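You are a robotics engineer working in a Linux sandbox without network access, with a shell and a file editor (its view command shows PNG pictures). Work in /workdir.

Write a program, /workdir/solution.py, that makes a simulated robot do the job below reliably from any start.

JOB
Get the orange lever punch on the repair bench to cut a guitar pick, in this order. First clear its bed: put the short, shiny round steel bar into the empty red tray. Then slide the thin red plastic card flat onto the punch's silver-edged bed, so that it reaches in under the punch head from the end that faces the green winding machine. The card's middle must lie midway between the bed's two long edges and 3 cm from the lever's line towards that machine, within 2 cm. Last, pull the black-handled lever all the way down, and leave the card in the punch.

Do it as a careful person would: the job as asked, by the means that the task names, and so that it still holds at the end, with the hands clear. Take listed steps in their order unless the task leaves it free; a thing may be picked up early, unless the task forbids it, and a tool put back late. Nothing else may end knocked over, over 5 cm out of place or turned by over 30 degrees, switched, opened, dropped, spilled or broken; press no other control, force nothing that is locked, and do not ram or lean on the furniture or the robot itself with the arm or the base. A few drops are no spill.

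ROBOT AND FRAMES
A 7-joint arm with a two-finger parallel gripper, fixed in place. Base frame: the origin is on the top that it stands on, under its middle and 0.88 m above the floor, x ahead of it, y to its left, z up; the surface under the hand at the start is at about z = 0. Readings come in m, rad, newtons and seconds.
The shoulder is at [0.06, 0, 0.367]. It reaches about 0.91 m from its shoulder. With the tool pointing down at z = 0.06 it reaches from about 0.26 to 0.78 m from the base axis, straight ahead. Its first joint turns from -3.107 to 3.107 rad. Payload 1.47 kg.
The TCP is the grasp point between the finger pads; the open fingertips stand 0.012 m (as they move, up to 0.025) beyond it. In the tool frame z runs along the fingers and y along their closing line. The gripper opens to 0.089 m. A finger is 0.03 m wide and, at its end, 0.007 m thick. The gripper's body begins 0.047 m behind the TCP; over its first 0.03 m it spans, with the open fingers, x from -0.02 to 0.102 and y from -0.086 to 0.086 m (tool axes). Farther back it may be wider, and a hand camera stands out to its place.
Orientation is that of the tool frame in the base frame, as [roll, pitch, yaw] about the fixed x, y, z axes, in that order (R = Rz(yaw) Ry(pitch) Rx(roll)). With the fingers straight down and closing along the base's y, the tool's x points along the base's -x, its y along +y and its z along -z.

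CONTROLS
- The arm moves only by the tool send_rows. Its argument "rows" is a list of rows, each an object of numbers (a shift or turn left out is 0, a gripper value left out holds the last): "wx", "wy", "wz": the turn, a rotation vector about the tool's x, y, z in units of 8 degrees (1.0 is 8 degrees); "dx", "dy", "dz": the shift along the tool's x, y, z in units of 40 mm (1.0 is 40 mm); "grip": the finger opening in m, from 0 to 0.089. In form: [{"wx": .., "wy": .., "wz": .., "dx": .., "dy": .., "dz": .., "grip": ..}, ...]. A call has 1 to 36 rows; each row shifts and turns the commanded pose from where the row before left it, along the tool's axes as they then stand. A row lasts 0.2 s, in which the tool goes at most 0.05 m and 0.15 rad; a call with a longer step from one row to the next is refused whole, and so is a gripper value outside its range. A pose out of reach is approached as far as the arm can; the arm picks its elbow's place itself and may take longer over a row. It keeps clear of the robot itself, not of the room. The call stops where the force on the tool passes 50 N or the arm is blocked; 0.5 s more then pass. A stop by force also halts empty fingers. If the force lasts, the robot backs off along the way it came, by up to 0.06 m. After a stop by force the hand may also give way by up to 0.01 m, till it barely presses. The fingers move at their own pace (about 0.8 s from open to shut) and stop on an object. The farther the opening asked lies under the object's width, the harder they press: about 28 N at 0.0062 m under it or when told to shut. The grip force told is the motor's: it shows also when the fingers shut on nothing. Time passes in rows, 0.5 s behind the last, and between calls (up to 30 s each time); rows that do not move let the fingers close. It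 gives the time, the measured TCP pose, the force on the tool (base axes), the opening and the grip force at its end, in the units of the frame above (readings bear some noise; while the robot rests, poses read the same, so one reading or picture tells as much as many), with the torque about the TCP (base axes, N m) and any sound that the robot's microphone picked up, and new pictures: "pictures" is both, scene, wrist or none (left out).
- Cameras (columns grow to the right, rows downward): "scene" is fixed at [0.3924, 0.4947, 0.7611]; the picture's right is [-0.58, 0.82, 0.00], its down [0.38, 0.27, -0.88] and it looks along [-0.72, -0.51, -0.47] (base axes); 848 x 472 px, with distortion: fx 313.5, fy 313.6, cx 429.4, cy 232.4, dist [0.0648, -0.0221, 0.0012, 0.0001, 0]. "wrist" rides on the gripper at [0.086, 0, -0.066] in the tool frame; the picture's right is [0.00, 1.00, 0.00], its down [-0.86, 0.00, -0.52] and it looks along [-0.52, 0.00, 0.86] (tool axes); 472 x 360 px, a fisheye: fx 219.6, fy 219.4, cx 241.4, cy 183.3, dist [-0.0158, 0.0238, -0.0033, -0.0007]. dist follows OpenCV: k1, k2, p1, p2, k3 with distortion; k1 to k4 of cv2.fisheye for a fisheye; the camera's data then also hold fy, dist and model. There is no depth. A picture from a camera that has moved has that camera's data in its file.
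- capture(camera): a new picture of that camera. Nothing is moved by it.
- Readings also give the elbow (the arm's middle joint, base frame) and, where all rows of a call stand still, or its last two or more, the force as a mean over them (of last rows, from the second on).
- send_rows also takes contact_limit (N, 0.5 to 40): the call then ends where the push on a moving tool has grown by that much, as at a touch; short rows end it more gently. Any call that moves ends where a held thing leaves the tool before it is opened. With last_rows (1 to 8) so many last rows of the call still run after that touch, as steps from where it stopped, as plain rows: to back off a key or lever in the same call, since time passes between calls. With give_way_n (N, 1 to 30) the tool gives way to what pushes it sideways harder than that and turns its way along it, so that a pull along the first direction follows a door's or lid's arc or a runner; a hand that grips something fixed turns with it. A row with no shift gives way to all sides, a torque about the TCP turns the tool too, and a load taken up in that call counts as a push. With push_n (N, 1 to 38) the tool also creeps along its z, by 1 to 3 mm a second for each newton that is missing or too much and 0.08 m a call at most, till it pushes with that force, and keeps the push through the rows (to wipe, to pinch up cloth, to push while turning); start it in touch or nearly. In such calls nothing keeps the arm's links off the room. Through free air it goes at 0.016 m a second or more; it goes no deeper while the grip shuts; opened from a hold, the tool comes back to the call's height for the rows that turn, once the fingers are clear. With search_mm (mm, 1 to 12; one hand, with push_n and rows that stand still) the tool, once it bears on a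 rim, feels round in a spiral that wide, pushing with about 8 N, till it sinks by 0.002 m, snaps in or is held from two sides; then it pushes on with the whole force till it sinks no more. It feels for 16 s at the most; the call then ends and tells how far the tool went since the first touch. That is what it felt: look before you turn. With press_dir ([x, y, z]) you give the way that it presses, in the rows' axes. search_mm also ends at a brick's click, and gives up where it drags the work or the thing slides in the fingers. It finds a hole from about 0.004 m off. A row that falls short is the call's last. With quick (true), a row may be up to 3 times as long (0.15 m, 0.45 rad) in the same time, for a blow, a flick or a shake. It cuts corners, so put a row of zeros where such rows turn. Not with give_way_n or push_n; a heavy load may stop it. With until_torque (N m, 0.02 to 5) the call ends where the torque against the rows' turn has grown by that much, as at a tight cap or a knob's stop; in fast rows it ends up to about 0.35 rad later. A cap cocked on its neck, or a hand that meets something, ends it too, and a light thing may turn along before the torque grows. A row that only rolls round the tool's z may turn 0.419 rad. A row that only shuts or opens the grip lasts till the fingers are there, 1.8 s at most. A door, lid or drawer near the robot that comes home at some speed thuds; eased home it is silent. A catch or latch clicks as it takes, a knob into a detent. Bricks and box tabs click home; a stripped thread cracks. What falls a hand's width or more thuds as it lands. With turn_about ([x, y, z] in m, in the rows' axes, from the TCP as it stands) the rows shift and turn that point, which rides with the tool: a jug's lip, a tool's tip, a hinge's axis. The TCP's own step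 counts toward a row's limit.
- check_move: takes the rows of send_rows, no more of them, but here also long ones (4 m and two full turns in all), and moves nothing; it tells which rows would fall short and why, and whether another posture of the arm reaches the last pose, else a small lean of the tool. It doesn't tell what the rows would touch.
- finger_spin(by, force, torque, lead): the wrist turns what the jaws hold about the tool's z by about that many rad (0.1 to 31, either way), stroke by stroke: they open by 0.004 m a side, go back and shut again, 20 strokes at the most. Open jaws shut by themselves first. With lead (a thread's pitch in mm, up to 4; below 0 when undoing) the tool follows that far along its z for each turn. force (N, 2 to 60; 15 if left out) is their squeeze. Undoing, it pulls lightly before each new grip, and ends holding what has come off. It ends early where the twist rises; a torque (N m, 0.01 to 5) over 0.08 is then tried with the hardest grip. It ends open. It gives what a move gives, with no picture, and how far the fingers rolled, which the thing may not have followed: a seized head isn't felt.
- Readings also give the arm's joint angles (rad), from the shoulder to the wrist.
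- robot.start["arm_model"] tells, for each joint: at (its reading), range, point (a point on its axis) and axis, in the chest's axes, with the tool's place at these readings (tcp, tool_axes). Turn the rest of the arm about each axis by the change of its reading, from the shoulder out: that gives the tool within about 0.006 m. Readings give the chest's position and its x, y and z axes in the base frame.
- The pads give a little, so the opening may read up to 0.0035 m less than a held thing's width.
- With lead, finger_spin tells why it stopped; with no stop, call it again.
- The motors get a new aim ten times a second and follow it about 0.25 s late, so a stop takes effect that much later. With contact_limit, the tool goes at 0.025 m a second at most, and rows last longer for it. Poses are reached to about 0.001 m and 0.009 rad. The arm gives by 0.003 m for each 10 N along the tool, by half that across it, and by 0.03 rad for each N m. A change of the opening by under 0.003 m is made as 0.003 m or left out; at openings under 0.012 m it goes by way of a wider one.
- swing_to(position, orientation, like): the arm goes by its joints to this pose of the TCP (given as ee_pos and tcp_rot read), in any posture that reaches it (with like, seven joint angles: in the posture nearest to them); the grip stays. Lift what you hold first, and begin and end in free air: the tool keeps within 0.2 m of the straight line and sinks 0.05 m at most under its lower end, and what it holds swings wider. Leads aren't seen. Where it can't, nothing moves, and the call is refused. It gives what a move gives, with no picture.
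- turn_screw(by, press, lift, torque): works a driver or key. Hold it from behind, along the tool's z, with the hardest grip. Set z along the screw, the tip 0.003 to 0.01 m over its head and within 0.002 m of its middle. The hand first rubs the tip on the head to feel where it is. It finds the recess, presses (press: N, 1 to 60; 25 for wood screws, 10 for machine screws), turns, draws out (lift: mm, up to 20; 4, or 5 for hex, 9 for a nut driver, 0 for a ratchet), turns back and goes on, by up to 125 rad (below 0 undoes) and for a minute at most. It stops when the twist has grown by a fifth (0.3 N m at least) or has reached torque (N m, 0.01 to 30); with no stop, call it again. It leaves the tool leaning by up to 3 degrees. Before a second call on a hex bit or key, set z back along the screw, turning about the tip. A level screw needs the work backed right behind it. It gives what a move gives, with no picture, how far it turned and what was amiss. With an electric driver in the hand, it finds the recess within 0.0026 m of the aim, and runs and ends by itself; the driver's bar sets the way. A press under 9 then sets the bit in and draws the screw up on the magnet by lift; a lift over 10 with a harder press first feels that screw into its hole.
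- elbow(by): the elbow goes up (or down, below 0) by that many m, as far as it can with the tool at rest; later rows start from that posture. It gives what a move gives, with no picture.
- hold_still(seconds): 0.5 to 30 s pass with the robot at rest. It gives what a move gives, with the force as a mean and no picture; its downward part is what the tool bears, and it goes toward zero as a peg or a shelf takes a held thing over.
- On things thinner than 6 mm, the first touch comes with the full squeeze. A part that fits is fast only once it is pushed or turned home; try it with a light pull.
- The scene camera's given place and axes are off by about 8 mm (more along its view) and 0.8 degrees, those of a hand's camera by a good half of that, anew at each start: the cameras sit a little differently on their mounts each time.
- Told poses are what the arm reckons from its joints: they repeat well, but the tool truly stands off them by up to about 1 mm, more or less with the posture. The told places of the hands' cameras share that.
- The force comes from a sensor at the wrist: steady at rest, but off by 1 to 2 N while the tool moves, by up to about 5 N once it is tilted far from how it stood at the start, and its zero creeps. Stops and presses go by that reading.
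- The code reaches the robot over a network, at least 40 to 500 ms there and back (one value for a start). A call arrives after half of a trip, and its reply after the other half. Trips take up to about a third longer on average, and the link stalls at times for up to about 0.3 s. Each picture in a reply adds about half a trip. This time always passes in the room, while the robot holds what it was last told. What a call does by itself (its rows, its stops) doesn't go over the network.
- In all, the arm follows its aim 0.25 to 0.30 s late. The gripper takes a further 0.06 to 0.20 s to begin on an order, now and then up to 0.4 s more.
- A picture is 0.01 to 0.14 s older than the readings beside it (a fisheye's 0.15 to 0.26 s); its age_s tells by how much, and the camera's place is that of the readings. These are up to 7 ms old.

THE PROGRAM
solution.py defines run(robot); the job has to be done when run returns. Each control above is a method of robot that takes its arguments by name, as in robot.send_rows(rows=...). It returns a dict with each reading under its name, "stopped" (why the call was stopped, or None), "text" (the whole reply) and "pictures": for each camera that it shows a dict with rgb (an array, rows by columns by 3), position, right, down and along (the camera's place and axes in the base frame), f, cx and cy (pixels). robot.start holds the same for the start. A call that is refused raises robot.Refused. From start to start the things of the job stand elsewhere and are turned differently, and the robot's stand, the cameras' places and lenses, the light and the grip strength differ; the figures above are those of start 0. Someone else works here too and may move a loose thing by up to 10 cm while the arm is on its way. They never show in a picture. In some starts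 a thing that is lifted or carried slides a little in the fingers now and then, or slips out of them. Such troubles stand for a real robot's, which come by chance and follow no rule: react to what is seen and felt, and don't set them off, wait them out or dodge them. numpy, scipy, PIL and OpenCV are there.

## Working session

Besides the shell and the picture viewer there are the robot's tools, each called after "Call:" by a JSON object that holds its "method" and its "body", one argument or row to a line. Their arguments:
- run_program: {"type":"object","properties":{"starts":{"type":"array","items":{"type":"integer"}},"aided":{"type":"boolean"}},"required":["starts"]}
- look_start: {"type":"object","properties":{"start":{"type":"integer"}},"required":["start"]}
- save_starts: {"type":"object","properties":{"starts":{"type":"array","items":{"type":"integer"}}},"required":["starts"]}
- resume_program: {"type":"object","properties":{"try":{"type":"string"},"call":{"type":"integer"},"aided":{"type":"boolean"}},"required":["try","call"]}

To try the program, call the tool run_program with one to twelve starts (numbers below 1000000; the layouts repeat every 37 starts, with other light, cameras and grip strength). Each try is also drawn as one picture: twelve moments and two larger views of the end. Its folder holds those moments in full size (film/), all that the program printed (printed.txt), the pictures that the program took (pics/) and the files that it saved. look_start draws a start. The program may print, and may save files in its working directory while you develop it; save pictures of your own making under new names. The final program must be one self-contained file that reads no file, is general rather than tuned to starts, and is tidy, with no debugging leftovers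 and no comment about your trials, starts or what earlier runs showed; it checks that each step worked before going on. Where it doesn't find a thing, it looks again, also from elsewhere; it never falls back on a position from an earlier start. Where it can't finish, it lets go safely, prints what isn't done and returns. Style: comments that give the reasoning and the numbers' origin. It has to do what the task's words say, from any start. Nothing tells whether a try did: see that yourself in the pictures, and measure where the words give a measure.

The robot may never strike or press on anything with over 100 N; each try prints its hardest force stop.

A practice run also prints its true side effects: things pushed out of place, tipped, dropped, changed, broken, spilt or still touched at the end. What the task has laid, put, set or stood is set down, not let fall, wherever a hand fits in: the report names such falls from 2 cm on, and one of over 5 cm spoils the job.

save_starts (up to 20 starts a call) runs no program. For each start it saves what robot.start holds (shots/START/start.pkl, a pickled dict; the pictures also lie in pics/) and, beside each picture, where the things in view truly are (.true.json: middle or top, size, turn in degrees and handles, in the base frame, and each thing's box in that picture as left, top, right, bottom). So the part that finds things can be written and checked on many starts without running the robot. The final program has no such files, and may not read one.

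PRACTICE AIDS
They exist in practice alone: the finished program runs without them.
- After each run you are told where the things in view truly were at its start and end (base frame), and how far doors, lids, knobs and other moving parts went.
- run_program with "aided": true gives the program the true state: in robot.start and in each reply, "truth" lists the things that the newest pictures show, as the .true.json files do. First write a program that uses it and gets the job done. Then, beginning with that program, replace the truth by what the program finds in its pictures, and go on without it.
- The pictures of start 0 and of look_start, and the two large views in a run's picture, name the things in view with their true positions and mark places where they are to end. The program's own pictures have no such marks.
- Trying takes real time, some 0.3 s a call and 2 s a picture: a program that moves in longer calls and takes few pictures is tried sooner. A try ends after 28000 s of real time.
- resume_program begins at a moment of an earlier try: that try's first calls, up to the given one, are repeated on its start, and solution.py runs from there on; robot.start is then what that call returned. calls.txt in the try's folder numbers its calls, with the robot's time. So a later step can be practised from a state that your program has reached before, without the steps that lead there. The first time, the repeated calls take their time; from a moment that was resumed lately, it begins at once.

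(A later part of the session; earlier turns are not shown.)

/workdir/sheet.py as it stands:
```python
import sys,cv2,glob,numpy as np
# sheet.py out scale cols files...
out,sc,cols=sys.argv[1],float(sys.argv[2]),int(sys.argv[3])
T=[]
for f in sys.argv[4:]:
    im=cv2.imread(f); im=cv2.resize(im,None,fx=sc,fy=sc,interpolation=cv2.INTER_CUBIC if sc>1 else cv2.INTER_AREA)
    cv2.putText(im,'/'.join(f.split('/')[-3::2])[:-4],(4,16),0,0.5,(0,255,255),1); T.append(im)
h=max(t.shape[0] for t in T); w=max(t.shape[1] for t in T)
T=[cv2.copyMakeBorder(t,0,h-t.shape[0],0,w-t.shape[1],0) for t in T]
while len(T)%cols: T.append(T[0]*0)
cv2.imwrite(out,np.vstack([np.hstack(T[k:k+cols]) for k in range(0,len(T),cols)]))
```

View /workdir/runs/032_start1010/film.png

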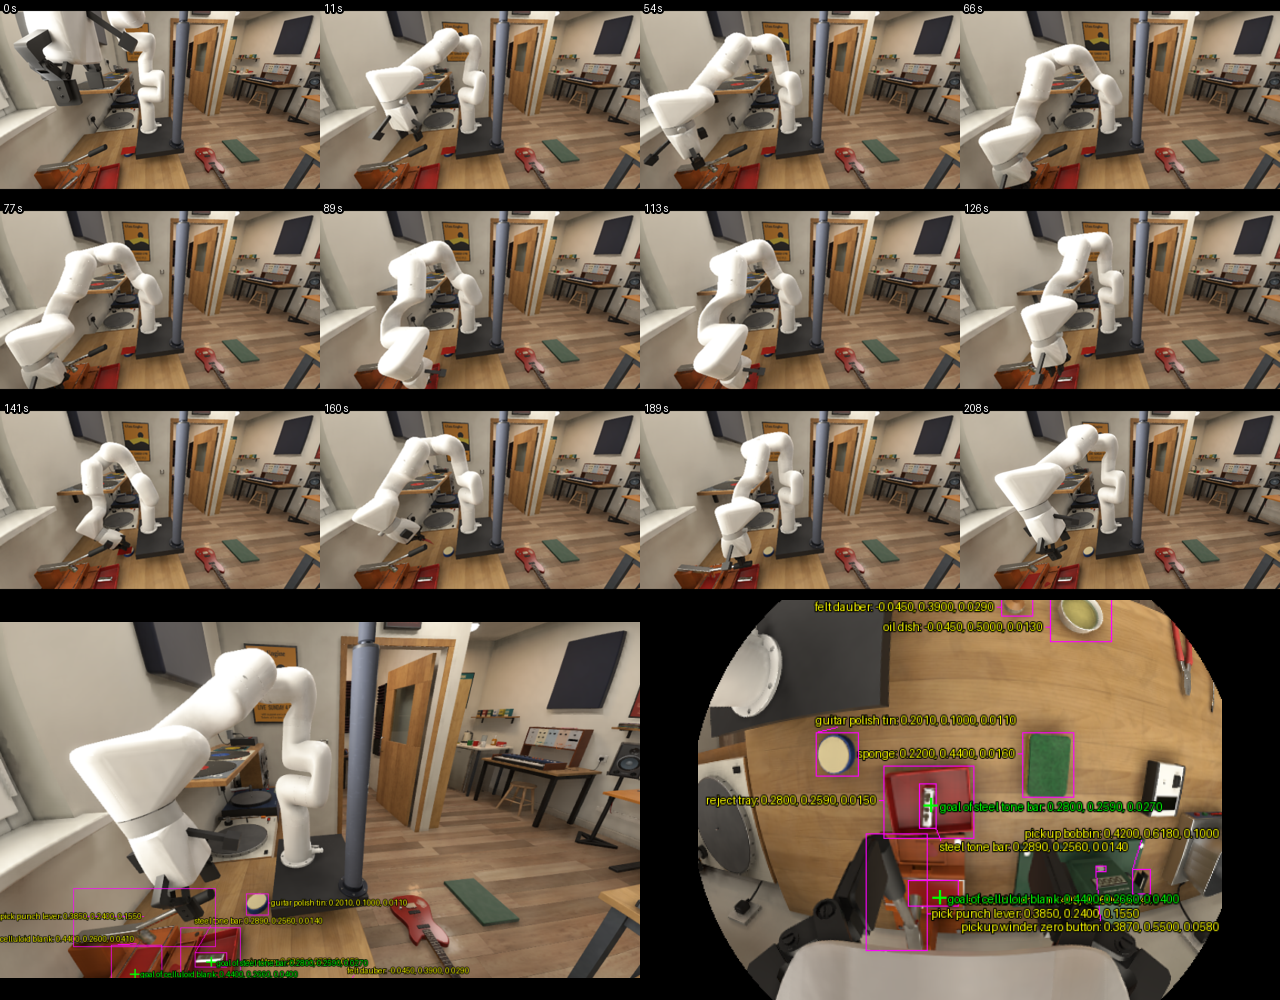

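```bash
cd /workdir && ls runs/032_start1010 runs/032_start1010/pics | head -80; cut -c1-200 runs/032_start1010/calls.txt | sed -n 1,75p
```

```text
runs/032_start1010:
calls.txt
film
film.png
pics
printed.txt
solution.py

runs/032_start1010/pics:
000_scene.json
000_scene.png
000_wrist.json
000_wrist.png
006_wrist.json
006_wrist.png
010_wrist.json
010_wrist.png
014_wrist.json
014_wrist.png
017_wrist.json
017_wrist.png
022_wrist.json
022_wrist.png
025_wrist.json
025_wrist.png
043_wrist.json
043_wrist.png
050_wrist.json
050_wrist.png
056_wrist.json
056_wrist.png
062_wrist.json
062_wrist.png
071_wrist.json
071_wrist.png
079_wrist.json
079_wrist.png
086_wrist.json
086_wrist.png
109_wrist.json
109_wrist.png
129_wrist.json
129_wrist.png
131_wrist.json
131_wrist.png
1 2.5 s send_rows
2 3.8 s swing_to
3 5.3 s swing_to
4 6.8 s send_rows
5 6.9 s capture
6 11.2 s swing_to
7 14.7 s swing_to
8 14.8 s capture
9 17.4 s swing_to
10 19.9 s swing_to
11 20.0 s capture
12 22.4 s swing_to
13 22.5 s capture
14 53.9 s send_rows
15 55.2 s swing_to
16 56.7 s swing_to
17 56.8 s capture
18 60.0 s send_rows
19 60.1 s capture
20 63.9 s send_rows
21 65.5 s send_rows
22 66.9 s send_rows
23 68.5 s send_rows
24 70.0 s send_rows
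25 70.8 s send_rows
26 71.7 s send_rows
27 72.7 s send_rows
28 73.6 s send_rows
29 76.8 s send_rows
30 84.2 s swing_to
31 85.6 s swing_to
32 86.6 s swing_to
33 86.7 s capture
34 88.6 s send_rows
35 89.4 s send_rows
36 90.9 s send_rows
37 95.4 s swing_to
38 95.5 s capture
39 97.4 s send_rows
40 98.2 s send_rows
41 99.8 s send_rows
42 104.0 s swing_to
43 104.1 s capture
44 106.1 s send_rows
45 107.0 s send_rows
46 108.4 s send_rows
47 112.7 s swing_to
48 112.8 s capture
49 115.0 s send_rows
50 117.2 s send_rows
51 118.5 s send_rows
52 119.7 s send_rows
53 121.4 s swing_to
54 122.9 s swing_to
55 124.3 s send_rows
56 124.5 s capture
57 126.1 s send_rows
58 128.0 s swing_to
59 129.7 s swing_to
60 131.6 s swing_to
61 133.5 s swing_to
62 133.7 s capture
63 135.8 s send_rows
64 137.4 s send_rows
65 139.6 s send_rows
66 140.7 s send_rows
67 141.8 s swing_to
68 141.9 s capture
69 144.0 s send_rows
70 146.4 s send_rows
71 148.3 s send_rows
72 149.1 s send_rows
73 152.4 s send_rows
74 160.2 s swing_to
75 161.4 s swing_to
```

```bash
cd /workdir && P=runs/032_start1010/pics; ./py sheet.py /tmp/s1010.png 1.3 2 $P/043_wrist.png $P/050_wrist.png $P/056_wrist.png $P/062_wrist.png; for n in 043 050 056 062; do cat $P/${n}_wrist.json | tr -d '\n ' | cut -c1-400; echo; done
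```

```text
{"position":[0.1844,0.3244,0.1393],"right":[0.149,0.9076,-0.3924],"down":[0.8786,0.0607,0.4737],"along":[0.4538,-0.4153,-0.7884],"f":219.6,"cx":241.4,"cy":183.3,"fy":219.4,"dist":[-0.0158,0.0238,-0.0033,-0.0007],"model":"fisheye","age_s":0.167}

{"position":[0.1849,0.3248,0.1393],"right":[0.1516,0.9076,-0.3915],"down":[0.8784,0.0581,0.4745],"along":[0.4534,-0.4158,-0.7884],"f":219.6,"cx":241.4,"cy":183.3,"fy":219.4,"dist":[-0.0158,0.0238,-0.0033,-0.0007],"model":"fisheye","age_s":0.181}

{"position":[0.1851,0.3252,0.1388],"right":[0.1513,0.9076,-0.3918],"down":[0.8784,0.0582,0.4743],"along":[0.4533,-0.416,-0.7883],"f":219.6,"cx":241.4,"cy":183.3,"fy":219.4,"dist":[-0.0158,0.0238,-0.0033,-0.0007],"model":"fisheye","age_s":0.169}

{"position":[0.1849,0.325,0.1387],"right":[0.1515,0.9073,-0.3923],"down":[0.8786,0.0582,0.474],"along":[0.4529,-0.4165,-0.7882],"f":219.6,"cx":241.4,"cy":183.3,"fy":219.4,"dist":[-0.0158,0.0238,-0.0033,-0.0007],"model":"fisheye","age_s":0.17}
```

View /tmp/s1010.png

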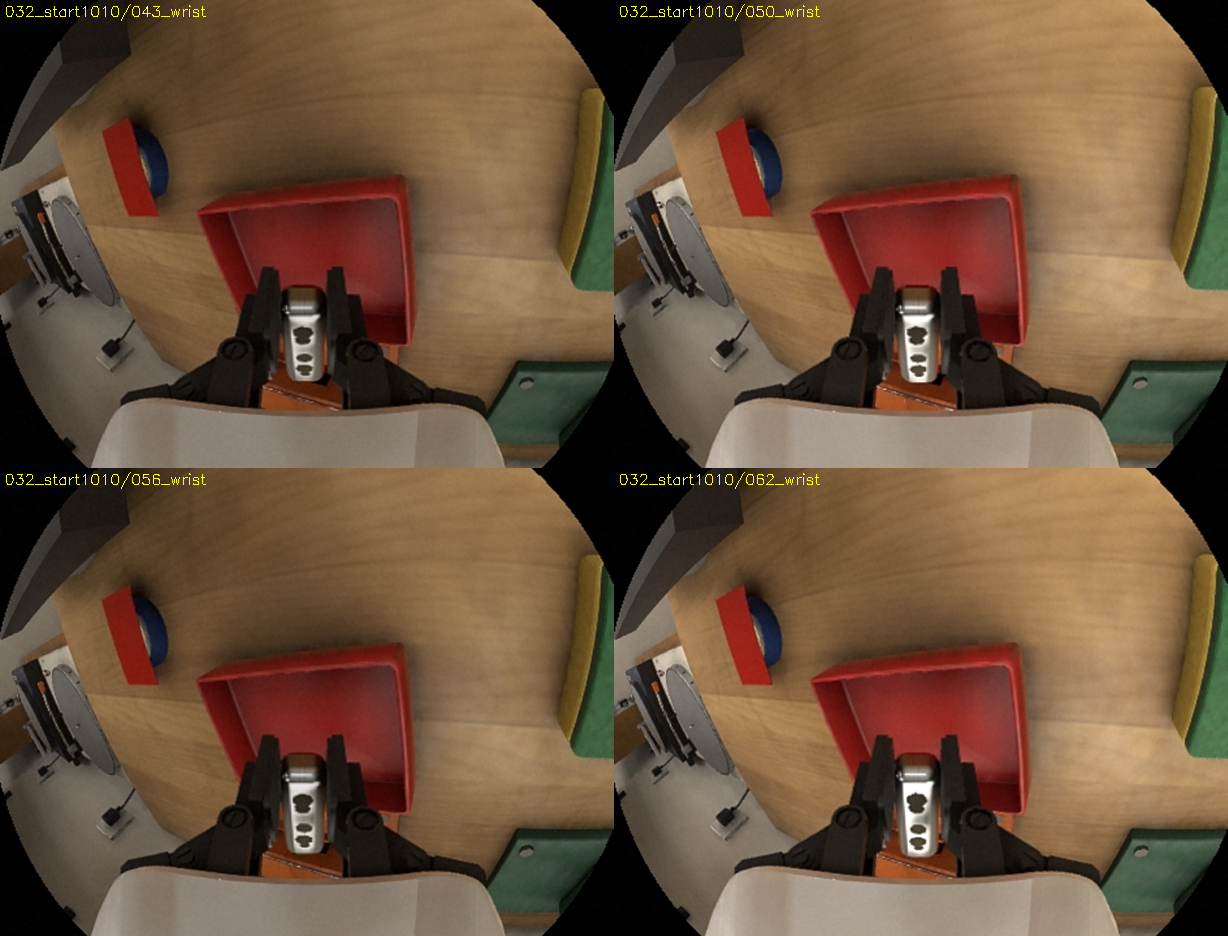

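```bash
cd /workdir && cat mk.sh src/log.py lg.sh && grep -n "def put_bar" -A32 src/e_job.py && ./mk.sh && grep -c LOG solution.py
```

```text
#!/bin/sh
cd /workdir; cat src/a_geom.py src/c_model.py src/log.py src/d_motion.py src/b_see.py src/e_job.py "$@" > solution.py


import sys, time
_LOGF = open('log.txt', 'w')
def LOG(hand, what, *a):
    n = hand.now; P = hand.room.punch if hand.room else Place(0, 0, 0)
    s = f"[{n['clock']:6.1f}] {what:6s}"
    if what == 'move':
        s += f" {np.round(P.to_local(hand.tcp), 4)} z{np.round(hand.axes[:, 2] @ P.axes, 2)} err {np.round((hand.tcp - hand.aim[0]) @ P.axes * 1000, 1)}"
        s += f" F {np.round(hand.force @ P.axes, 1)} gap {n['finger_gap']} q {np.round(hand.joints, 2)}"
        if n['stopped']: s += f" STOP {n['stopped'][:80]}"
        extra = [l for l in n['text'].split('\n') if l != n['stopped'] and l.split(':')[0] not in ('clock','ee_pos','tcp_rot','ft_force','ft_torque','finger_gap','grasp_force','joint angles','elbow','chest position','chest axes','mean force',"joints allow a turn about the tool's z of")]
        s += ' ' + ' '.join(extra)[:150]
    elif what == 'see':
        s += f" {a[1][1]} at {np.round(P.to_local(a[0].origin), 4)} yaw {np.degrees(wrap(a[0].yaw - P.yaw, np.pi)):.1f} score {a[2]:.2f} share {a[3]:.2f}"
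    else:
        s += ' ' + ' '.join(str(np.round(np.asarray(x, float), 4)) if not isinstance(x, str) else x for x in a)
    _LOGF.write(s + '\n'); _LOGF.flush()
#!/bin/sh
# lg.sh run [from to] : compact log; free swings left out
awk -v a=${2:-0} -v b=${3:-9999} '{t=substr($0,2,6)+0} t>=a && t<=b' runs/$1/log.txt | sed -E 's/ q \[[^]]*\]//; s/ +/ /g; s/\[ /[/g; s/ \]/]/g' | cut -c1-${W:-170}
375:    def put_bar(self):
376-        """Carry the bar over the tray, see that the tray is still there, and let go once the bar touches its floor."""
377-        hand, eyes, room = self.hand, self.eyes, self.room
378-        hand.load = self.hold.balls
379-        for _ in range(4):
380-            _, poses = self.bar_rest(self.hold) or fail("no room to set the bar into the tray")
381-            hand.travel(poses)
382-            if eyes.tray_unmoved(view := eyes.view()):
383-                break
384-            planned = room.tray
385-            room.tray = eyes.tray(view, planned.origin, 0.12) or self.seek(eyes.tray, planned.origin, "tray")
386-            if room.tray.near(planned, 0.006, 0.1):
387-                hand.travel(poses)
388-                break
389-        else:
390-            raise Trouble("the tray does not stay put")
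391-        floor, axes = poses[1]
392-        hand.follow([(floor - 0.004 * UP, axes)], 0.025, contact_limit=2.5)
393-        if hand.tcp[2] > floor[2] + 0.022:
394-            raise Trouble("the bar met something above the tray")
395-        if hand.tcp[2] > floor[2] + 0.006:   # it has tipped in the fingers: pressing on levels it
396-            hand.follow([(floor, axes)], 0.015, contact_limit=10)
397-        self.bar = Place(*room.tray.origin[:2], 0, TRAY_WALL)
398-        hand.grip(hand.gap + 0.010)
399-        hand.load, self.hold = hand.load[:0], None
400-        hand.follow(poses[:1])
401-
402-    def bar_in_tray(self):
403-        """Look where the bar is, and whether all of it lies within the tray's outline."""
404-        room = self.room
405-        self.bar = self.seek(self.eyes.bar, self.bar.origin, "bar")
406-        if self.bar.origin[2] == TRAY_WALL and not self.eyes.tray_unmoved(self.eyes.last):
407-            room.tray = self.seek(self.eyes.tray, room.tray.origin, "tray")
21
```

Call:
{"method": "run_program", "body": {
  "starts": [1010,1000],
  "aided": true
}}

```text
start 1010: the program ran to its end; ended at 193 s after 101 calls; force stops 0; side effects: none; picture: runs/033_start1010/film.png
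truly, at the start (base frame, m): steel tone bar middle [0.428, 0.274, 0.052], turned -126.0 degrees; reject tray middle [0.278, 0.256, 0.015], turned 95.0 degrees; celluloid blank middle [0.2, 0.1, 0.022], turned 0.0 degrees; pick punch bed top [0.44, 0.266, 0.04], turned -90.0 degrees; pick punch lever middle [0.385, 0.24, 0.155], turned to -0.0 degrees (shut 0.0, open 27.0)
truly, at the end (base frame, m): steel tone bar middle [0.29, 0.256, 0.014], turned -6.0 degrees; reject tray middle [0.279, 0.258, 0.015], turned 95.0 degrees; celluloid blank middle [0.44, 0.261, 0.041], turned 90.0 degrees; pick punch bed top [0.44, 0.266, 0.04], turned -90.0 degrees; pick punch lever middle [0.385, 0.24, 0.155], turned to -0.0 degrees (shut 0.0, open 27.0); sponge middle [0.22, 0.44, 0.016]; guitar polish tin middle [0.201, 0.1, 0.011], turned 0.0 degrees; pickup winder zero button middle [0.387, 0.55, 0.058], slid to -0.0 (shut 0.0, open 0.003); felt dauber middle [-0.045, 0.39, 0.029], turned 0.0 degrees; pickup bobbin middle [0.42, 0.618, 0.1], turned to -0.0 degrees (shut 0.0, open 360.0); oil dish middle [-0.045, 0.5, 0.013], turned 0.0 degrees
truly, parts that move: pick punch lever turns from 0 (shut) to 27 (open) degrees: -0 at the start, -0 to 25.6 on the way, -0 at the end; pickup winder crank turns from 0 (shut) to 360 (open) degrees: 0 at the start, 0 to 0 on the way, 0 at the end; pickup bobbin turns from 0 (shut) to 360 (open) degrees: -0 at the start, -0 to -0 on the way, -0 at the end; pickup winder zero button slides from 0 (shut) to 3 (open) mm: -0 at the start, -0 to -0 on the way, -0 at the end; turntable start button slides from 0 (shut) to 3 (open) mm: -0 at the start, -0 to -0 on the way, -0 at the end
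putting the bar into the tray: the bar met something above the tray
putting the bar into the tray: the bar met something above the tray
Done.

start 1000: the program ran to its end; ended at 269 s after 132 calls; force stops 0; side effects: none; picture: runs/033_start1000/film.png
truly, at the start (base frame, m): steel tone bar middle [0.286, -0.461, 0.052], turned 80.0 degrees; reject tray middle [0.214, -0.199, 0.015], turned -180.0 degrees; celluloid blank middle [0.1, -0.2, 0.022], turned -90.0 degrees; pick punch bed top [0.266, -0.44, 0.04], turned -180.0 degrees; pick punch lever middle [0.24, -0.385, 0.155], turned to -0.0 degrees (shut 0.0, open 27.0); pickup winder crank middle [0.478, -0.43, 0.122], turned to 0.0 degrees (shut 0.0, open 360.0)
truly, at the end (base frame, m): steel tone bar middle [0.215, -0.198, 0.014], turned -90.0 degrees; reject tray middle [0.214, -0.199, 0.015], turned -180.0 degrees; celluloid blank middle [0.265, -0.441, 0.041], turned -1.0 degrees; pick punch bed top [0.266, -0.44, 0.04], turned -180.0 degrees; pick punch lever middle [0.24, -0.385, 0.155], turned to -0.0 degrees (shut 0.0, open 27.0); sponge middle [0.44, -0.22, 0.016]; pickup winder crank middle [0.478, -0.43, 0.122], turned to 0.0 degrees (shut 0.0, open 360.0); guitar polish tin middle [0.1, -0.2, 0.011], turned -90.0 degrees; pickup winder zero button middle [0.55, -0.387, 0.058], slid to -0.0 (shut 0.0, open 0.003); felt dauber middle [0.39, 0.045, 0.029], turned -90.0 degrees; pickup bobbin middle [0.618, -0.42, 0.1], turned to -0.0 degrees (shut 0.0, open 360.0); oil dish middle [0.5, 0.045, 0.013], turned -90.0 degrees
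truly, parts that move: pick punch lever turns from 0 (shut) to 27 (open) degrees: -0 at the start, -0 to 25.6 on the way, -0 at the end; pickup winder crank turns from 0 (shut) to 360 (open) degrees: 0 at the start, 0 to 0 on the way, 0 at the end; pickup bobbin turns from 0 (shut) to 360 (open) degrees: -0 at the start, -0 to -0 on the way, -0 at the end; pickup winder zero button slides from 0 (shut) to 3 (open) mm: -0 at the start, -0 to -0 on the way, -0 at the end; guitar tuner power switch turns from 0 (shut) to 24 (open) degrees: -0 at the start, -0 to -0 on the way, -0 at the end
putting the bar into the tray: the held thing left the tool; the commanded pose is now the measured one
putting the bar into the tray: the fingers missed the bar
Done.
```

```bash
cd /workdir && W=170 ./lg.sh 033_start1010 20 115; echo ------; W=170 ./lg.sh 033_start1000 20 190
```

```text
[21.3] move [2.300e-02 -1.000e-04 1.999e-01] z[-0. 0. -1.] err [0. -0.1 -0.1] F [0.3 0. 0.1] gap 0.08 
[21.3] see 0.034 at [0.0243 0.0462 0.004] yaw 5.6 score 0.36 share 0.33
[21.3] see 0.034 at [0.0328 0.0106 0.04] yaw -37.4 score 0.74 share 0.85
[21.3] choose bar_rest 1.3205 5.236 -0.4 -0.018 0.0 1.0
[21.3] choose bar_rest 1.5034 5.4978 -0.4 -0.018 0.0 1.0
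[21.3] choose bar_rest 1.1927 0.7854 0.4 0.0 0.0 1.0
[21.3] choose bar_rest 1.3369 4.7124 -0.4 0.0 0.0 1.0
[21.3] choose bar_rest 0.2986 5.7596 0.0 0.0 0.0 1.0
[21.3] choose bar_rest 0.5514 0.2618 0.2 0.0 0.0 1.0
[21.3] choose bar_rest 1.9773 4.7124 -0.4 0.0 0.0 1.0
[21.3] choose bar_rest 1.8129 1.309 0.4 0.0 0.0 0.0
[21.3] choose bar_gras 1.5223 0.0 0.7854 0.02 0.0 0.0 -1.0
[49.6] move [0.023 0. 0.1999] z[-0. 0. -1.] err [0. 0. -0.1] F [0.1 -0.1 0.] gap 0.0772 
[49.6] route 0.0 3.0
[50.9] move [0.0665 0.0217 0.1837] z[0.02 -0.03 -1.] err [0.2 0.4 -0.2] F [0.1 -0.3 0.2] gap 0.0772 
[52.4] move [0.0493 -0.0013 0.1292] z[-0. 0. -1.] err [0.6 0.2 -0.3] F [0.2 -0.2 0.2] gap 0.0772 
[52.4] see 0.034 at [-0.0183 0.0429 0.004] yaw -80.1 score 0.30 share 0.15
[52.4] see 0.034 at [0.0352 0.0104 0.04] yaw -35.7 score 0.82 share 0.87
[55.7] move [0.0487 -0.0016 0.0692] z[-0. 0. -1.] err [0. -0.1 -0.3] F [0.1 -0.2 0.2] gap 0.0772 
[55.7] see 0.034 at [-0.0121 0.0497 0.004] yaw 18.4 score 0.33 share 0.12
[55.7] see 0.034 at [0.0353 0.0091 0.04] yaw -34.2 score 0.51 share 0.73
[59.7] move [0.0488 -0.0015 0.0695] z[-0. 0. -1.] err [0.1 0. 0.] F [0.1 0. 0.1] gap 0.023 
[60.7] move [0.0488 -0.0016 0.0695] z[-0. 0. -1.] err [0.1 -0.1 0.] F [0.3 -0.3 0.1] gap 0.0218 
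[62.1] move [0.0488 -0.0016 0.0695] z[-0. 0. -1.] err [0.1 -0.1 0.] F [0.1 -0.2 0.2] gap 0.0218 
[62.1] deeper [0. 0. 0.] 0.0071
[63.7] move [0.0489 -0.0016 0.0695] z[-0. 0. -1.] err [0.2 -0.1 0.] F [0.3 0. 0.1] gap 0.0273 
[65.3] move [0.0487 -0.0012 0.0645] z[-0. 0. -1.] err [0. 0.3 2.] F [0.2 -0.1 0.3] gap 0.0273 STOP stopped in row 4: the force on the tool changed by as much as was asked
[66.1] move [0.0487 -0.0014 0.0659] z[-0. 0. -1.] err [0. -0.2 0.7] F [0.2 0. 0.3] gap 0.0273 
[66.9] move [0.0486 -0.0012 0.0657] z[-0. 0. -1.] err [-0.1 -0. 0.5] F [0.2 -0.2 -0.1] gap 0.0273 
[68.0] move [0.0486 -0.0012 0.0657] z[0. 0. -1.] err [-0.1 -0. 0.5] F [0.3 -0.1 0.1] gap 0.0218 
[69.4] move [0.0486 -0.0012 0.0657] z[0. 0. -1.] err [-0.1 -0. 0.5] F [-0.1 0.1 0.6] gap 0.0218 
[69.4] sunk 0.0038
[72.6] move [0.0757 -0.0019 0.0998] z[0. 0. -1.] err [-0.2 -0.3 0.3] F [0.2 0. -0.7] gap 0.0218 
[72.6] choose bar_rest 2.1228 1.309 0.4 0.0 0.0 1.0
[72.6] route 0.0909 33.0
[72.6] route 0.0 22.0
[72.6] route 0.0 84.0
[72.6] route 0.0 105.0
[78.5] move [0.0937 0.009 0.1288] z[0.01 0.03 -1.] err [0.6 -0.1 0.3] F [0.2 -0.2 -0.5] gap 0.0218 
[80.0] move [0.0425 0.1763 0.0766] z[-0.39 0.07 -0.92] err [-0.2 0.3 -0.9] F [0.7 0.2 -1.] gap 0.0218 
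[80.0] unmoved 94.0 1.0
[82.1] move [0.0355 0.1771 0.0569] z[-0.39 0.07 -0.92] err [10. -1.7 28.4] F [0.5 0.3 -0.8] gap 0.0218 STOP stopped in row 6: the force on the tool changed by as much as 
[82.1] TROUBLE the bar met something above the tray
[82.9] move [0.0356 0.177 0.057] z[-0.39 0.07 -0.92] err [0.1 -0.1 0.1] F [0.5 0.2 -0.6] gap 0.0218 
[84.4] move [0.0513 0.1752 0.0942] z[-0.39 0.07 -0.92] err [0.4 0.7 0.5] F [0.1 0.2 -0.8] gap 0.0218 
[84.4] choose bar_rest 2.0003 1.309 0.4 0.0 0.0 1.0
[88.2] move [0.0426 0.1756 0.0771] z[-0.39 0.07 -0.92] err [-0.1 -0.4 -0.4] F [0.3 0.2 -0.7] gap 0.0218 
[88.2] unmoved 94.0 1.0
[90.4] move [0.0355 0.1773 0.0556] z[-0.39 0.07 -0.92] err [10. -1.5 27.1] F [0.4 0.2 -0.8] gap 0.0218 STOP stopped in row 7: the force on the tool changed by as much as 
[90.4] TROUBLE the bar met something above the tray
[91.2] move [0.0356 0.1772 0.0557] z[-0.39 0.07 -0.92] err [0.1 -0.1 0.1] F [0.4 0.2 -0.7] gap 0.0218 
[92.7] move [0.0509 0.1753 0.0931] z[-0.39 0.07 -0.92] err [-0. 0.6 0.7] F [0.4 0.1 -0.6] gap 0.0218 
[92.7] choose bar_rest 2.0003 1.309 0.4 0.0 0.0 1.0
[96.4] move [0.043 0.1761 0.0774] z[-0.39 0.07 -0.92] err [0.3 0.1 -0.1] F [0.5 0.2 -0.7] gap 0.0218 
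[96.4] unmoved 94.0 1.0
[98.6] move [0.0343 0.1776 0.0544] z[-0.39 0.07 -0.92] err [8.8 -1.2 25.9] F [0.4 0.1 -0.6] gap 0.0218 STOP stopped in row 7: the force on the tool changed by as much as 
[100.8] move [0.0261 0.1786 0.0336] z[-0.38 0.06 -0.92] err [0.6 -0.2 1.1] F [0.9 0.6 2.5] gap 0.0218 
[101.9] move [0.026 0.1782 0.0331] z[-0.38 0.07 -0.92] err [0.5 -0.6 0.6] F [-0.1 -0. 2.6] gap 0.0312 
[103.2] move [0.043 0.1763 0.0775] z[-0.38 0.07 -0.92] err [0.3 0.3 -0.] F [0.4 0.1 -0.2] gap 0.0312 
[103.2] choose look_at. 0.8297 0.0 0.05 0.16
[103.2] route 0.0 7.0
[104.6] move [0.0524 0.1748 0.0874] z[-0.32 0.04 -0.95] err [0.3 -0.5 -0.] F [0.3 0.1 -0.2] gap 0.0312 
[105.8] move [0.076 0.1401 0.1476] z[-0.2 -0. -0.98] err [-0.5 0.1 -0.4] F [0.4 -0.1 -0.1] gap 0.0312 
[107.0] move [0.0658 0.1602 0.1636] z[0. -0. -1.] err [-0.3 0.1 -0.4] F [0.3 -0.2 0.] gap 0.0312 
[108.5] move [0.0663 0.1602 0.1639] z[0. -0. -1.] err [0.2 0.1 -0.1] F [0.3 -0.2 0.1] gap 0.0796 
[108.5] see 0.034 at [0.0172 0.1494 0.004] yaw 86.2 score 0.81 share 0.52
[108.5] see 0.034 at [-0.0527 0.0037 0.04] yaw 71.1 score 0.17 share 0.06
[108.5] unmoved 144.0 1.0
[110.2] move [0.0663 0.1601 0.1639] z[0. -0. -1.] err [0.2 -0. -0.1] F [0.2 -0.3 0.1] gap 0.0215 
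[110.2] route 0.0909 7.0
[112.0] move [0.0673 0.1761 0.2387] z[-0.1 0. -1.] err [0.1 0.4 -0.4] F [0.3 -0.2 0.2] gap 0.0215 
[113.4] move [-0.05 0.174 0.3146] z[-0.1 -0.09 -0.99] err [-0.6 -0.5 -0.4] F [0.3 -0.1 0.] gap 0.0218 
------
[20.0] move [-0.0234 0.0533 0.2254] z[-0.1 -0.05 -0.99] err [0. 0.3 -0.1] F [-0.3 0.4 0.] gap 0.0799 
[21.5] move [0.0932 0.0532 0.2515] z[-0.01 -0.05 -1.] err [0.6 0.5 -0.2] F [-0.3 -0.3 0.] gap 0.0799 
[23.9] move [0.0899 0.0202 0.1999] z[-0. -0. -1.] err [-0.1 0.2 -0.1] F [-0.1 -0.1 0.3] gap 0.0799 
[23.9] punch [0.2397 -0.4413 0.] -0.261 0.5148 [0.0016 0.0017 -0.0002 0.002 -0.0007 -0.0023]
[23.9] see 0.065 at [-0.027 0.2425 0.] yaw 0.7 score 0.84 share 0.94
[23.9] see 0.065 at [-0.0271 0.2426 0.] yaw 0.6 score 0.44 share 0.95
[23.9] see 0.043 at [-0.1549 0.2358 0.] yaw 89.2 score 0.90 share 0.47
[23.9] see 0.043 at [-0.1408 0.2407 0.021] yaw 89.7 score 0.92 share 0.84
[23.9] see 0.043 at [-0.0447 -0.0094 0.04] yaw -11.7 score 0.19 share 0.00
[23.9] choose look_at. 0.5947 0.0 0.0 0.16
[25.9] move [0.0222 0. 0.1993] z[-0. 0. -1.] err [-0.8 0. -0.7] F [-0.2 -0.3 0.3] gap 0.0799 
[25.9] see 0.034 at [0.0325 -0.0474 0.004] yaw 81.6 score 0.41 share 0.60
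[25.9] see 0.034 at [0.0466 -0.0236 0.04] yaw 79.4 score 0.81 share 0.92
[25.9] choose bar_rest 2.1929 3.1416 0.0 0.0 0.0 0.0
[25.9] choose bar_rest 2.4119 3.1416 -0.2 0.0 0.0 1.0
[25.9] choose bar_rest 2.3279 2.618 -0.2 0.0 0.0 0.0
[25.9] choose bar_rest 1.7707 6.0214 0.0 -0.018 0.018 0.0
[25.9] choose bar_rest 1.1611 3.4034 -0.2 0.0 0.0 0.0
[25.9] choose bar_rest 0.5622 0.2618 0.2 0.0 0.0 0.0
[25.9] choose bar_rest 1.112 3.927 0.0 0.0 0.0 0.0
[25.9] choose bar_gras 2.0494 1.0 0.0 -0.004 0.0 0.2094 -1.0
[42.3] move [0.0232 -0.0003 0.2001] z[0. 0. -1.] err [0.2 -0.3 0.1] F [0. -0.1 0.2] gap 0.0871 
[42.3] route 0.0 1.0
[43.6] move [0.077 -0.0147 0.1538] z[-0.09 0.01 -1.] err [-0.1 -0.2 -0.3] F [-0.2 0.3 0.1] gap 0.0871 
[44.7] move [0.063 -0.0265 0.1244] z[-0.2 0.04 -0.98] err [0.7 0.1 0.] F [-0.2 0.2 0.2] gap 0.0871 
[44.7] see 0.034 at [0.0157 -0.0514 0.004] yaw -26.6 score 0.31 share 0.27
[44.7] see 0.034 at [0.0432 -0.0201 0.04] yaw 73.7 score 0.80 share 0.60
[48.1] move [0.0499 -0.0248 0.0656] z[-0.2 0.04 -0.98] err [-0.2 -0.5 -0.1] F [-0.3 0.3 0.2] gap 0.0871 
[48.1] see 0.034 at [-0.0299 -0.0531 0.004] yaw -28.2 score 0.43 share 0.37
[48.1] see 0.034 at [0.0407 -0.0202 0.04] yaw 74.2 score 0.62 share 0.79
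[50.5] move [0.0502 -0.0247 0.066] z[-0.2 0.04 -0.98] err [0.1 -0.4 0.3] F [-0.2 0.6 0.2] gap 0.0713 
[51.6] move [0.0501 -0.0249 0.0661] z[-0.2 0.04 -0.98] err [0. -0.6 0.4] F [-0.2 0.4 0.6] gap 0.0709 
[52.5] move [0.0501 -0.0249 0.0661] z[-0.2 0.04 -0.98] err [0. -0.6 0.4] F [-0.4 0.5 1.1] gap 0.0709 
[55.2] move [0.0635 -0.0243 0.0954] z[-0.2 0.04 -0.98] err [0. 0. -0.3] F [-0. 0.4 -0.6] gap 0.0709 
[55.2] choose bar_rest 2.1657 3.1416 0.0 0.0 0.0 0.0
[55.2] route 0.0909 28.0
[55.2] route 0.0909 48.0
[55.2] route 0.1818 14.0
[55.2] route 0.0909 80.0
[63.2] move [0.0801 -0.008 0.0965] z[-0.12 0.05 -0.99] err [-0.2 0.2 0.2] F [-0.1 -0.2 -0.7] gap 0.0709 
[64.9] move [0.1338 0.0467 0.1123] z[0.12 -0.02 -0.99] err [-1.4 -3.3 -1.6] F [0.2 -0.3 0.] gap 0.0376 STOP the held thing left the tool; the commanded pose is now the me
[64.9] TROUBLE the held thing left the tool; the commanded pose is now the measured one
[65.8] move [0.1338 0.0467 0.1125] z[0.12 -0.02 -0.99] err [0. 0. 0.2] F [-0.1 -0.5 0.3] gap 0.0 
[67.3] move [0.1291 0.0474 0.1528] z[0.12 -0.02 -0.99] err [0.1 -0. 0.8] F [-0.1 -0.4 0.] gap 0.0 
[67.3] choose look_at. 0.6082 5.4978 0.0 0.16
[68.7] move [0.1431 0.0451 0.1598] z[-0. -0. -1.] err [-0.3 -0.2 -0.2] F [0. -0.1 0.2] gap 0.0 
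[70.4] move [0.1431 0.0451 0.1596] z[-0. -0. -1.] err [-0.3 -0.2 -0.4] F [-0.1 0.1 0.] gap 0.0805 
[70.4] see 0.034 at [0.1156 0.0493 0.004] yaw 79.1 score 0.72 share 0.54
[70.4] see 0.034 at [0.0051 0.0331 0.04] yaw -12.2 score 0.21 share 0.17
[70.4] choose bar_rest 1.7855 1.5708 -0.2 0.0 0.0 0.0
[70.4] choose bar_rest 1.2318 3.927 0.0 0.0 0.0 0.0
[70.4] choose bar_rest 1.6717 0.0 0.0 0.0 0.0 0.0
[70.4] choose bar_rest 1.3457 0.0 0.0 0.018 0.0 0.0
[70.4] choose bar_rest 1.1686 0.7854 0.0 0.0 0.0 0.0
[70.4] choose bar_rest 0.8472 0.0 0.0 0.0 0.0 0.0
[70.4] choose bar_rest 1.1254 0.0 0.0 0.0 0.0 0.0
[70.4] choose bar_rest 0.602 0.0 0.0 0.0 0.0 0.0
[70.4] choose bar_rest 0.5782 0.0 0.0 0.0 0.0 0.0
[70.4] choose bar_rest 1.5348 0.0 0.0 0.0 0.0 0.0
[70.4] choose bar_gras 0.8246 0.0 0.0 0.0 0.0 0.0 1.0
[88.9] move [0.1431 0.0451 0.1596] z[-0. -0. -1.] err [-0.3 -0.2 -0.4] F [-0.2 -0. 0.] gap 0.0376 
[91.3] move [0.1154 0.0498 0.0864] z[-0. 0. -1.] err [-0.2 0.5 -0.6] F [-0.2 0.1 0.] gap 0.0376 
[91.3] see 0.034 at [0.1168 0.0514 0.004] yaw 80.4 score 0.71 share 0.56
[91.3] see 0.034 at [0.0669 -0.0071 0.04] yaw 89.2 score 0.18 share 0.48
[94.8] move [0.1156 0.0497 0.0267] z[-0. 0. -1.] err [-0. 0.4 -0.3] F [-0.1 -0.3 0.] gap 0.0376 
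[94.8] see 0.034 at [0.1308 -0.0283 0.004] yaw 85.8 score 0.45 share 0.42
[94.8] see 0.034 at [0.0843 0.0353 0.04] yaw 44.1 score 0.17 share 0.08
[96.6] move [0.1161 0.0496 0.0268] z[-0. 0. -1.] err [0.5 0.3 -0.2] F [-0.4 -0.2 0.] gap 0.0224 
[97.8] move [0.1161 0.0496 0.0268] z[-0. 0. -1.] err [0.5 0.3 -0.2] F [-0.2 -0.2 -0.2] gap 0.0155 
[99.1] move [0.1161 0.0497 0.0267] z[-0. 0. -1.] err [0.5 0.4 -0.3] F [-0.4 -0.2 -0.1] gap 0.0376 
[99.1] TROUBLE the fingers missed the bar
[100.6] move [0.1151 0.0497 0.0667] z[-0. 0. -1.] err [-0.7 0.4 -0.3] F [-0.1 -0.1 -0.2] gap 0.0376 
[100.6] choose look_at. 0.5818 3.927 0.0 0.16
[102.0] move [0.1158 0.0498 0.1595] z[-0. 0. -1.] err [0.2 0.5 -0.5] F [0.1 -0.1 -0.1] gap 0.0376 
[103.5] move [0.1157 0.0494 0.1603] z[-0. 0. -1.] err [0.1 0.1 0.3] F [-0.2 0.1 0.2] gap 0.0799 
[103.5] see 0.034 at [0.1271 -0.0289 0.004] yaw 79.7 score 0.68 share 0.48
[103.5] see 0.034 at [-0.0202 0.0207 0.04] yaw 78.3 score 0.19 share 0.00
[103.5] choose look_at. 1.1742 2.3562 0.05 0.16
[105.6] move [0.0942 0.0359 0.1376] z[-0.02 0.07 -1.] err [0.3 -0.4 -0.3] F [-0.1 -0.1 0.3] gap 0.0799 
[107.1] move [0.0918 0.0064 0.16] z[-0. -0. -1.] err [0.1 -0.1 0.] F [-0.3 -0.1 0.2] gap 0.0799 
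[107.1] see 0.034 at [0.128 -0.0279 0.004] yaw 79.1 score 0.69 share 0.58
[107.1] see 0.034 at [0.0389 0.0271 0.04] yaw 0.2 score 0.09 share 0.50
[107.1] choose bar_rest 2.0757 1.5708 -0.2 0.0 0.0 0.0
[107.1] choose bar_rest 1.7351 1.309 0.0 -0.018 0.0 0.0
[107.1] choose bar_rest 1.6627 1.0472 0.0 0.018 0.0 0.0
[107.1] choose bar_rest 1.894 0.0 -0.2 0.0 0.0 0.0
[107.1] choose bar_rest 1.6049 0.0 0.0 0.0 0.0 0.0
[107.1] choose bar_rest 1.4991 3.1416 0.0 0.0 0.0 0.0
[107.1] choose bar_rest 0.9584 0.0 0.0 0.0 0.0 0.0
[107.1] choose bar_rest 1.0413 6.0214 0.0 0.0 0.0 0.0
[107.1] choose bar_rest 0.759 6.0214 0.0 0.0 0.0 0.0
[107.1] choose bar_rest 0.7642 0.2618 0.2 0.0 0.0 0.0
[107.1] choose bar_gras 0.9467 0.0 0.0 0.0 0.0 0.0 1.0
[120.4] move [0.0919 0.0065 0.1598] z[0. 0. -1.] err [0.2 0. -0.2] F [-0.3 -0. 0.3] gap 0.0383 
[122.4] move [0.0992 -0.0084 0.1105] z[-0.06 0.01 -1.] err [0.3 0.5 -0.6] F [-0.2 -0.2 0.] gap 0.0383 
[124.3] move [0.1277 -0.0279 0.0869] z[0. -0. -1.] err [-0.3 -0. -0.1] F [0. 0. -0.1] gap 0.0383 
[124.3] see 0.034 at [0.1303 -0.031 0.004] yaw 83.2 score 0.71 share 0.67
[124.3] see 0.034 at [0.0736 0.0399 0.04] yaw -23.7 score 0.20 share 0.00
[127.8] move [0.1278 -0.0279 0.0263] z[0. -0. -1.] err [-0.2 -0. -0.7] F [0. -0.2 0.3] gap 0.0383 
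[127.8] see 0.034 at [0.1308 -0.0306 0.004] yaw 79.5 score 0.64 share 0.67
[127.8] see 0.034 at [0.0739 -0.0141 0.04] yaw 0.3 score 0.22 share 0.00
[130.0] move [0.1279 -0.0281 0.0267] z[0. -0. -1.] err [-0.1 -0.2 -0.3] F [-0. 0.1 0.4] gap 0.0224 
[131.3] move [0.1278 -0.0281 0.0267] z[0. -0. -1.] err [-0.2 -0.2 -0.3] F [-0.2 0.3 0.5] gap 0.0221 
[132.2] move [0.1279 -0.0281 0.0267] z[0. -0. -1.] err [-0.1 -0.2 -0.3] F [0. -0.2 0.4] gap 0.0221 
[133.3] move [0.1279 -0.0281 0.0266] z[0. -0. -1.] err [-0.1 -0.2 -0.4] F [-0.1 -0.1 0.4] gap 0.0271 
[134.6] move [0.1279 -0.0279 0.0253] z[0. -0. -1.] err [-0.1 -0. 5.3] F [-0.6 0.1 0.4] gap 0.0271 STOP stopped in row 3: the force on the tool changed by as much as was a
[135.5] move [0.128 -0.028 0.0264] z[0. -0. -1.] err [0.1 -0.1 0.4] F [0.1 -0.1 -0.2] gap 0.0271 
[136.4] move [0.1279 -0.0279 0.0262] z[0. -0. -1.] err [0. 0. 0.2] F [0.1 -0.1 0.] gap 0.0271 
[137.8] move [0.1279 -0.0279 0.0262] z[0. -0. -1.] err [0. 0. 0.2] F [0.2 -0.1 -0.2] gap 0.0221 
[138.7] move [0.1279 -0.0279 0.0262] z[0. -0. -1.] err [0. 0. 0.2] F [-0.2 0.1 0.1] gap 0.0221 
[138.7] sunk 0.0008
[141.0] move [0.1273 -0.0276 0.0569] z[0. -0. -1.] err [-0.7 0.3 -0.1] F [-0.2 0.1 -0.3] gap 0.0221 
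[141.0] choose bar_rest 1.8504 4.7124 0.2 0.0 0.0 0.0
[141.0] route 0.0909 93.0
[141.0] route 0.0 51.0
[141.0] route 0.3636 69.0
[141.0] route 0.2727 70.0
[150.2] move [0.1034 -0.0138 0.1362] z[-0.08 -0.27 -0.96] err [0.2 0.1 0.6] F [0.1 0.1 -0.4] gap 0.0221 
[151.8] move [0.1513 0.01 0.2216] z[0.23 -0.51 -0.83] err [-0.1 -0.1 0.2] F [-0.6 -0.8 -1.9] gap 0.0221 
[151.8] refused [-1.3216 -0.0198 0.2953 2.477 -1.8346 -0.222 0.3351]
[155.2] move [0.1519 0.1304 0.2467] z[0.48 -0.37 -0.79] err [-0.8 0. -2.] F [0. -0.4 -3.6] gap 0.0221 
[155.2] refused [-1.5214 -0.2452 0.4719 2.65 -2.5119 -0.5519 0.2172]
[158.5] move [0.0321 0.2607 0.2121] z[0.29 -0.1 -0.95] err [-0.4 0.3 -0.1] F [0.2 -0.6 -0.9] gap 0.0221 
[160.4] move [-0.0285 0.2522 0.1217] z[0.26 -0.02 -0.97] err [-0.1 -0.1 -0.] F [0.1 -0.6 -0.4] gap 0.0221 
[161.4] move [-0.0354 0.2518 0.0858] z[0.22 0. -0.98] err [-0.1 -0.3 -0.2] F [0.1 -0.8 -0.6] gap 0.0221 
[162.5] move [-0.0307 0.2421 0.0746] z[0.2 0. -0.98] err [-0.4 -0.4 -0.4] F [0.1 -0.7 -0.5] gap 0.0221 
[162.5] unmoved 102.0 1.0
[165.3] move [-0.0304 0.243 0.0395] z[0.2 0. -0.98] err [-0.1 0.5 13.5] F [0.1 -0.3 0.3] gap 0.0221 STOP stopped in row 9: the force on the tool changed by as much as was
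[166.6] move [-0.0304 0.2432 0.0393] z[0.2 0. -0.98] err [-0.1 0.7 9.3] F [-0.2 -0.3 0.2] gap 0.0221 STOP stopped in row 3: the force on the tool changed by as much as wa
[167.7] move [-0.0304 0.2432 0.0392] z[0.2 0. -0.98] err [0. 0. -0.1] F [0. -0.3 0.1] gap 0.0323 
[168.8] move [-0.0303 0.2418 0.0756] z[0.2 0. -0.98] err [0. -0.7 0.6] F [0. -0.4 -0.1] gap 0.0323 
[168.8] choose look_at. 1.3095 0.0 0.14 0.16
[168.8] route 0.3636 89.0
[172.9] move [-0.0638 0.2395 0.1069] z[0.16 0.06 -0.98] err [0. 0.1 0.4] F [0.2 -0.5 0.] gap 0.0323 
[174.4] move [-0.0243 0.2806 0.2292] z[0.25 0.03 -0.97] err [0.1 -0. 0.1] F [0.4 -0.6 -0.1] gap 0.0323 
[176.0] move [0.1194 0.2314 0.2502] z[0.52 -0.2 -0.83] err [0.2 0.1 -0.5] F [0.4 -0.7 -1.1] gap 0.0323 
[177.7] move [0.1693 0.1679 0.2594] z[0.45 -0.43 -0.78] err [0.3 -0.3 -0.4] F [0.1 -0.8 -1.4] gap 0.0323 
[179.4] move [0.1469 0.1572 0.2204] z[0.2 -0.38 -0.9] err [-0.1 -0.5 0.2] F [-0.3 -0.9 -0.1] gap 0.0323 
[181.1] move [0.1127 0.2428 0.1633] z[0. 0. -1.] err [-0.2 0.2 -0.7] F [-0. 0.1 0.3] gap 0.0323 
[182.6] move [0.1131 0.2423 0.1637] z[-0. 0. -1.] err [0.2 -0.3 -0.3] F [-0.1 -0.4 0.4] gap 0.0799 
[182.6] see 0.034 at [-0.0268 0.2404 0.004] yaw 89.8 score 0.84 share 0.88
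[182.6] see 0.034 at [-0.1863 0.0818 0.04] yaw 0.3 score 0.00 share 0.00
[182.6] unmoved 144.0 0.8958
[184.5] move [0.1131 0.2424 0.1636] z[-0. 0. -1.] err [0.2 -0.2 -0.4] F [0. -0.4 0.2] gap 0.0215 
[184.5] route 0.0909 12.0
[187.1] move [0.0334 0.2801 0.2057] z[-0.17 0.33 -0.93] err [0.4 -0.1 0.1] F [0.2 0.3 0.3] gap 0.0215 
[189.1] move [-0.0635 0.209 0.2744] z[-0.18 0.34 -0.92] err [1.1 0.1 -0.3] F [0.3 0.3 0.3] gap 0.0215 
```

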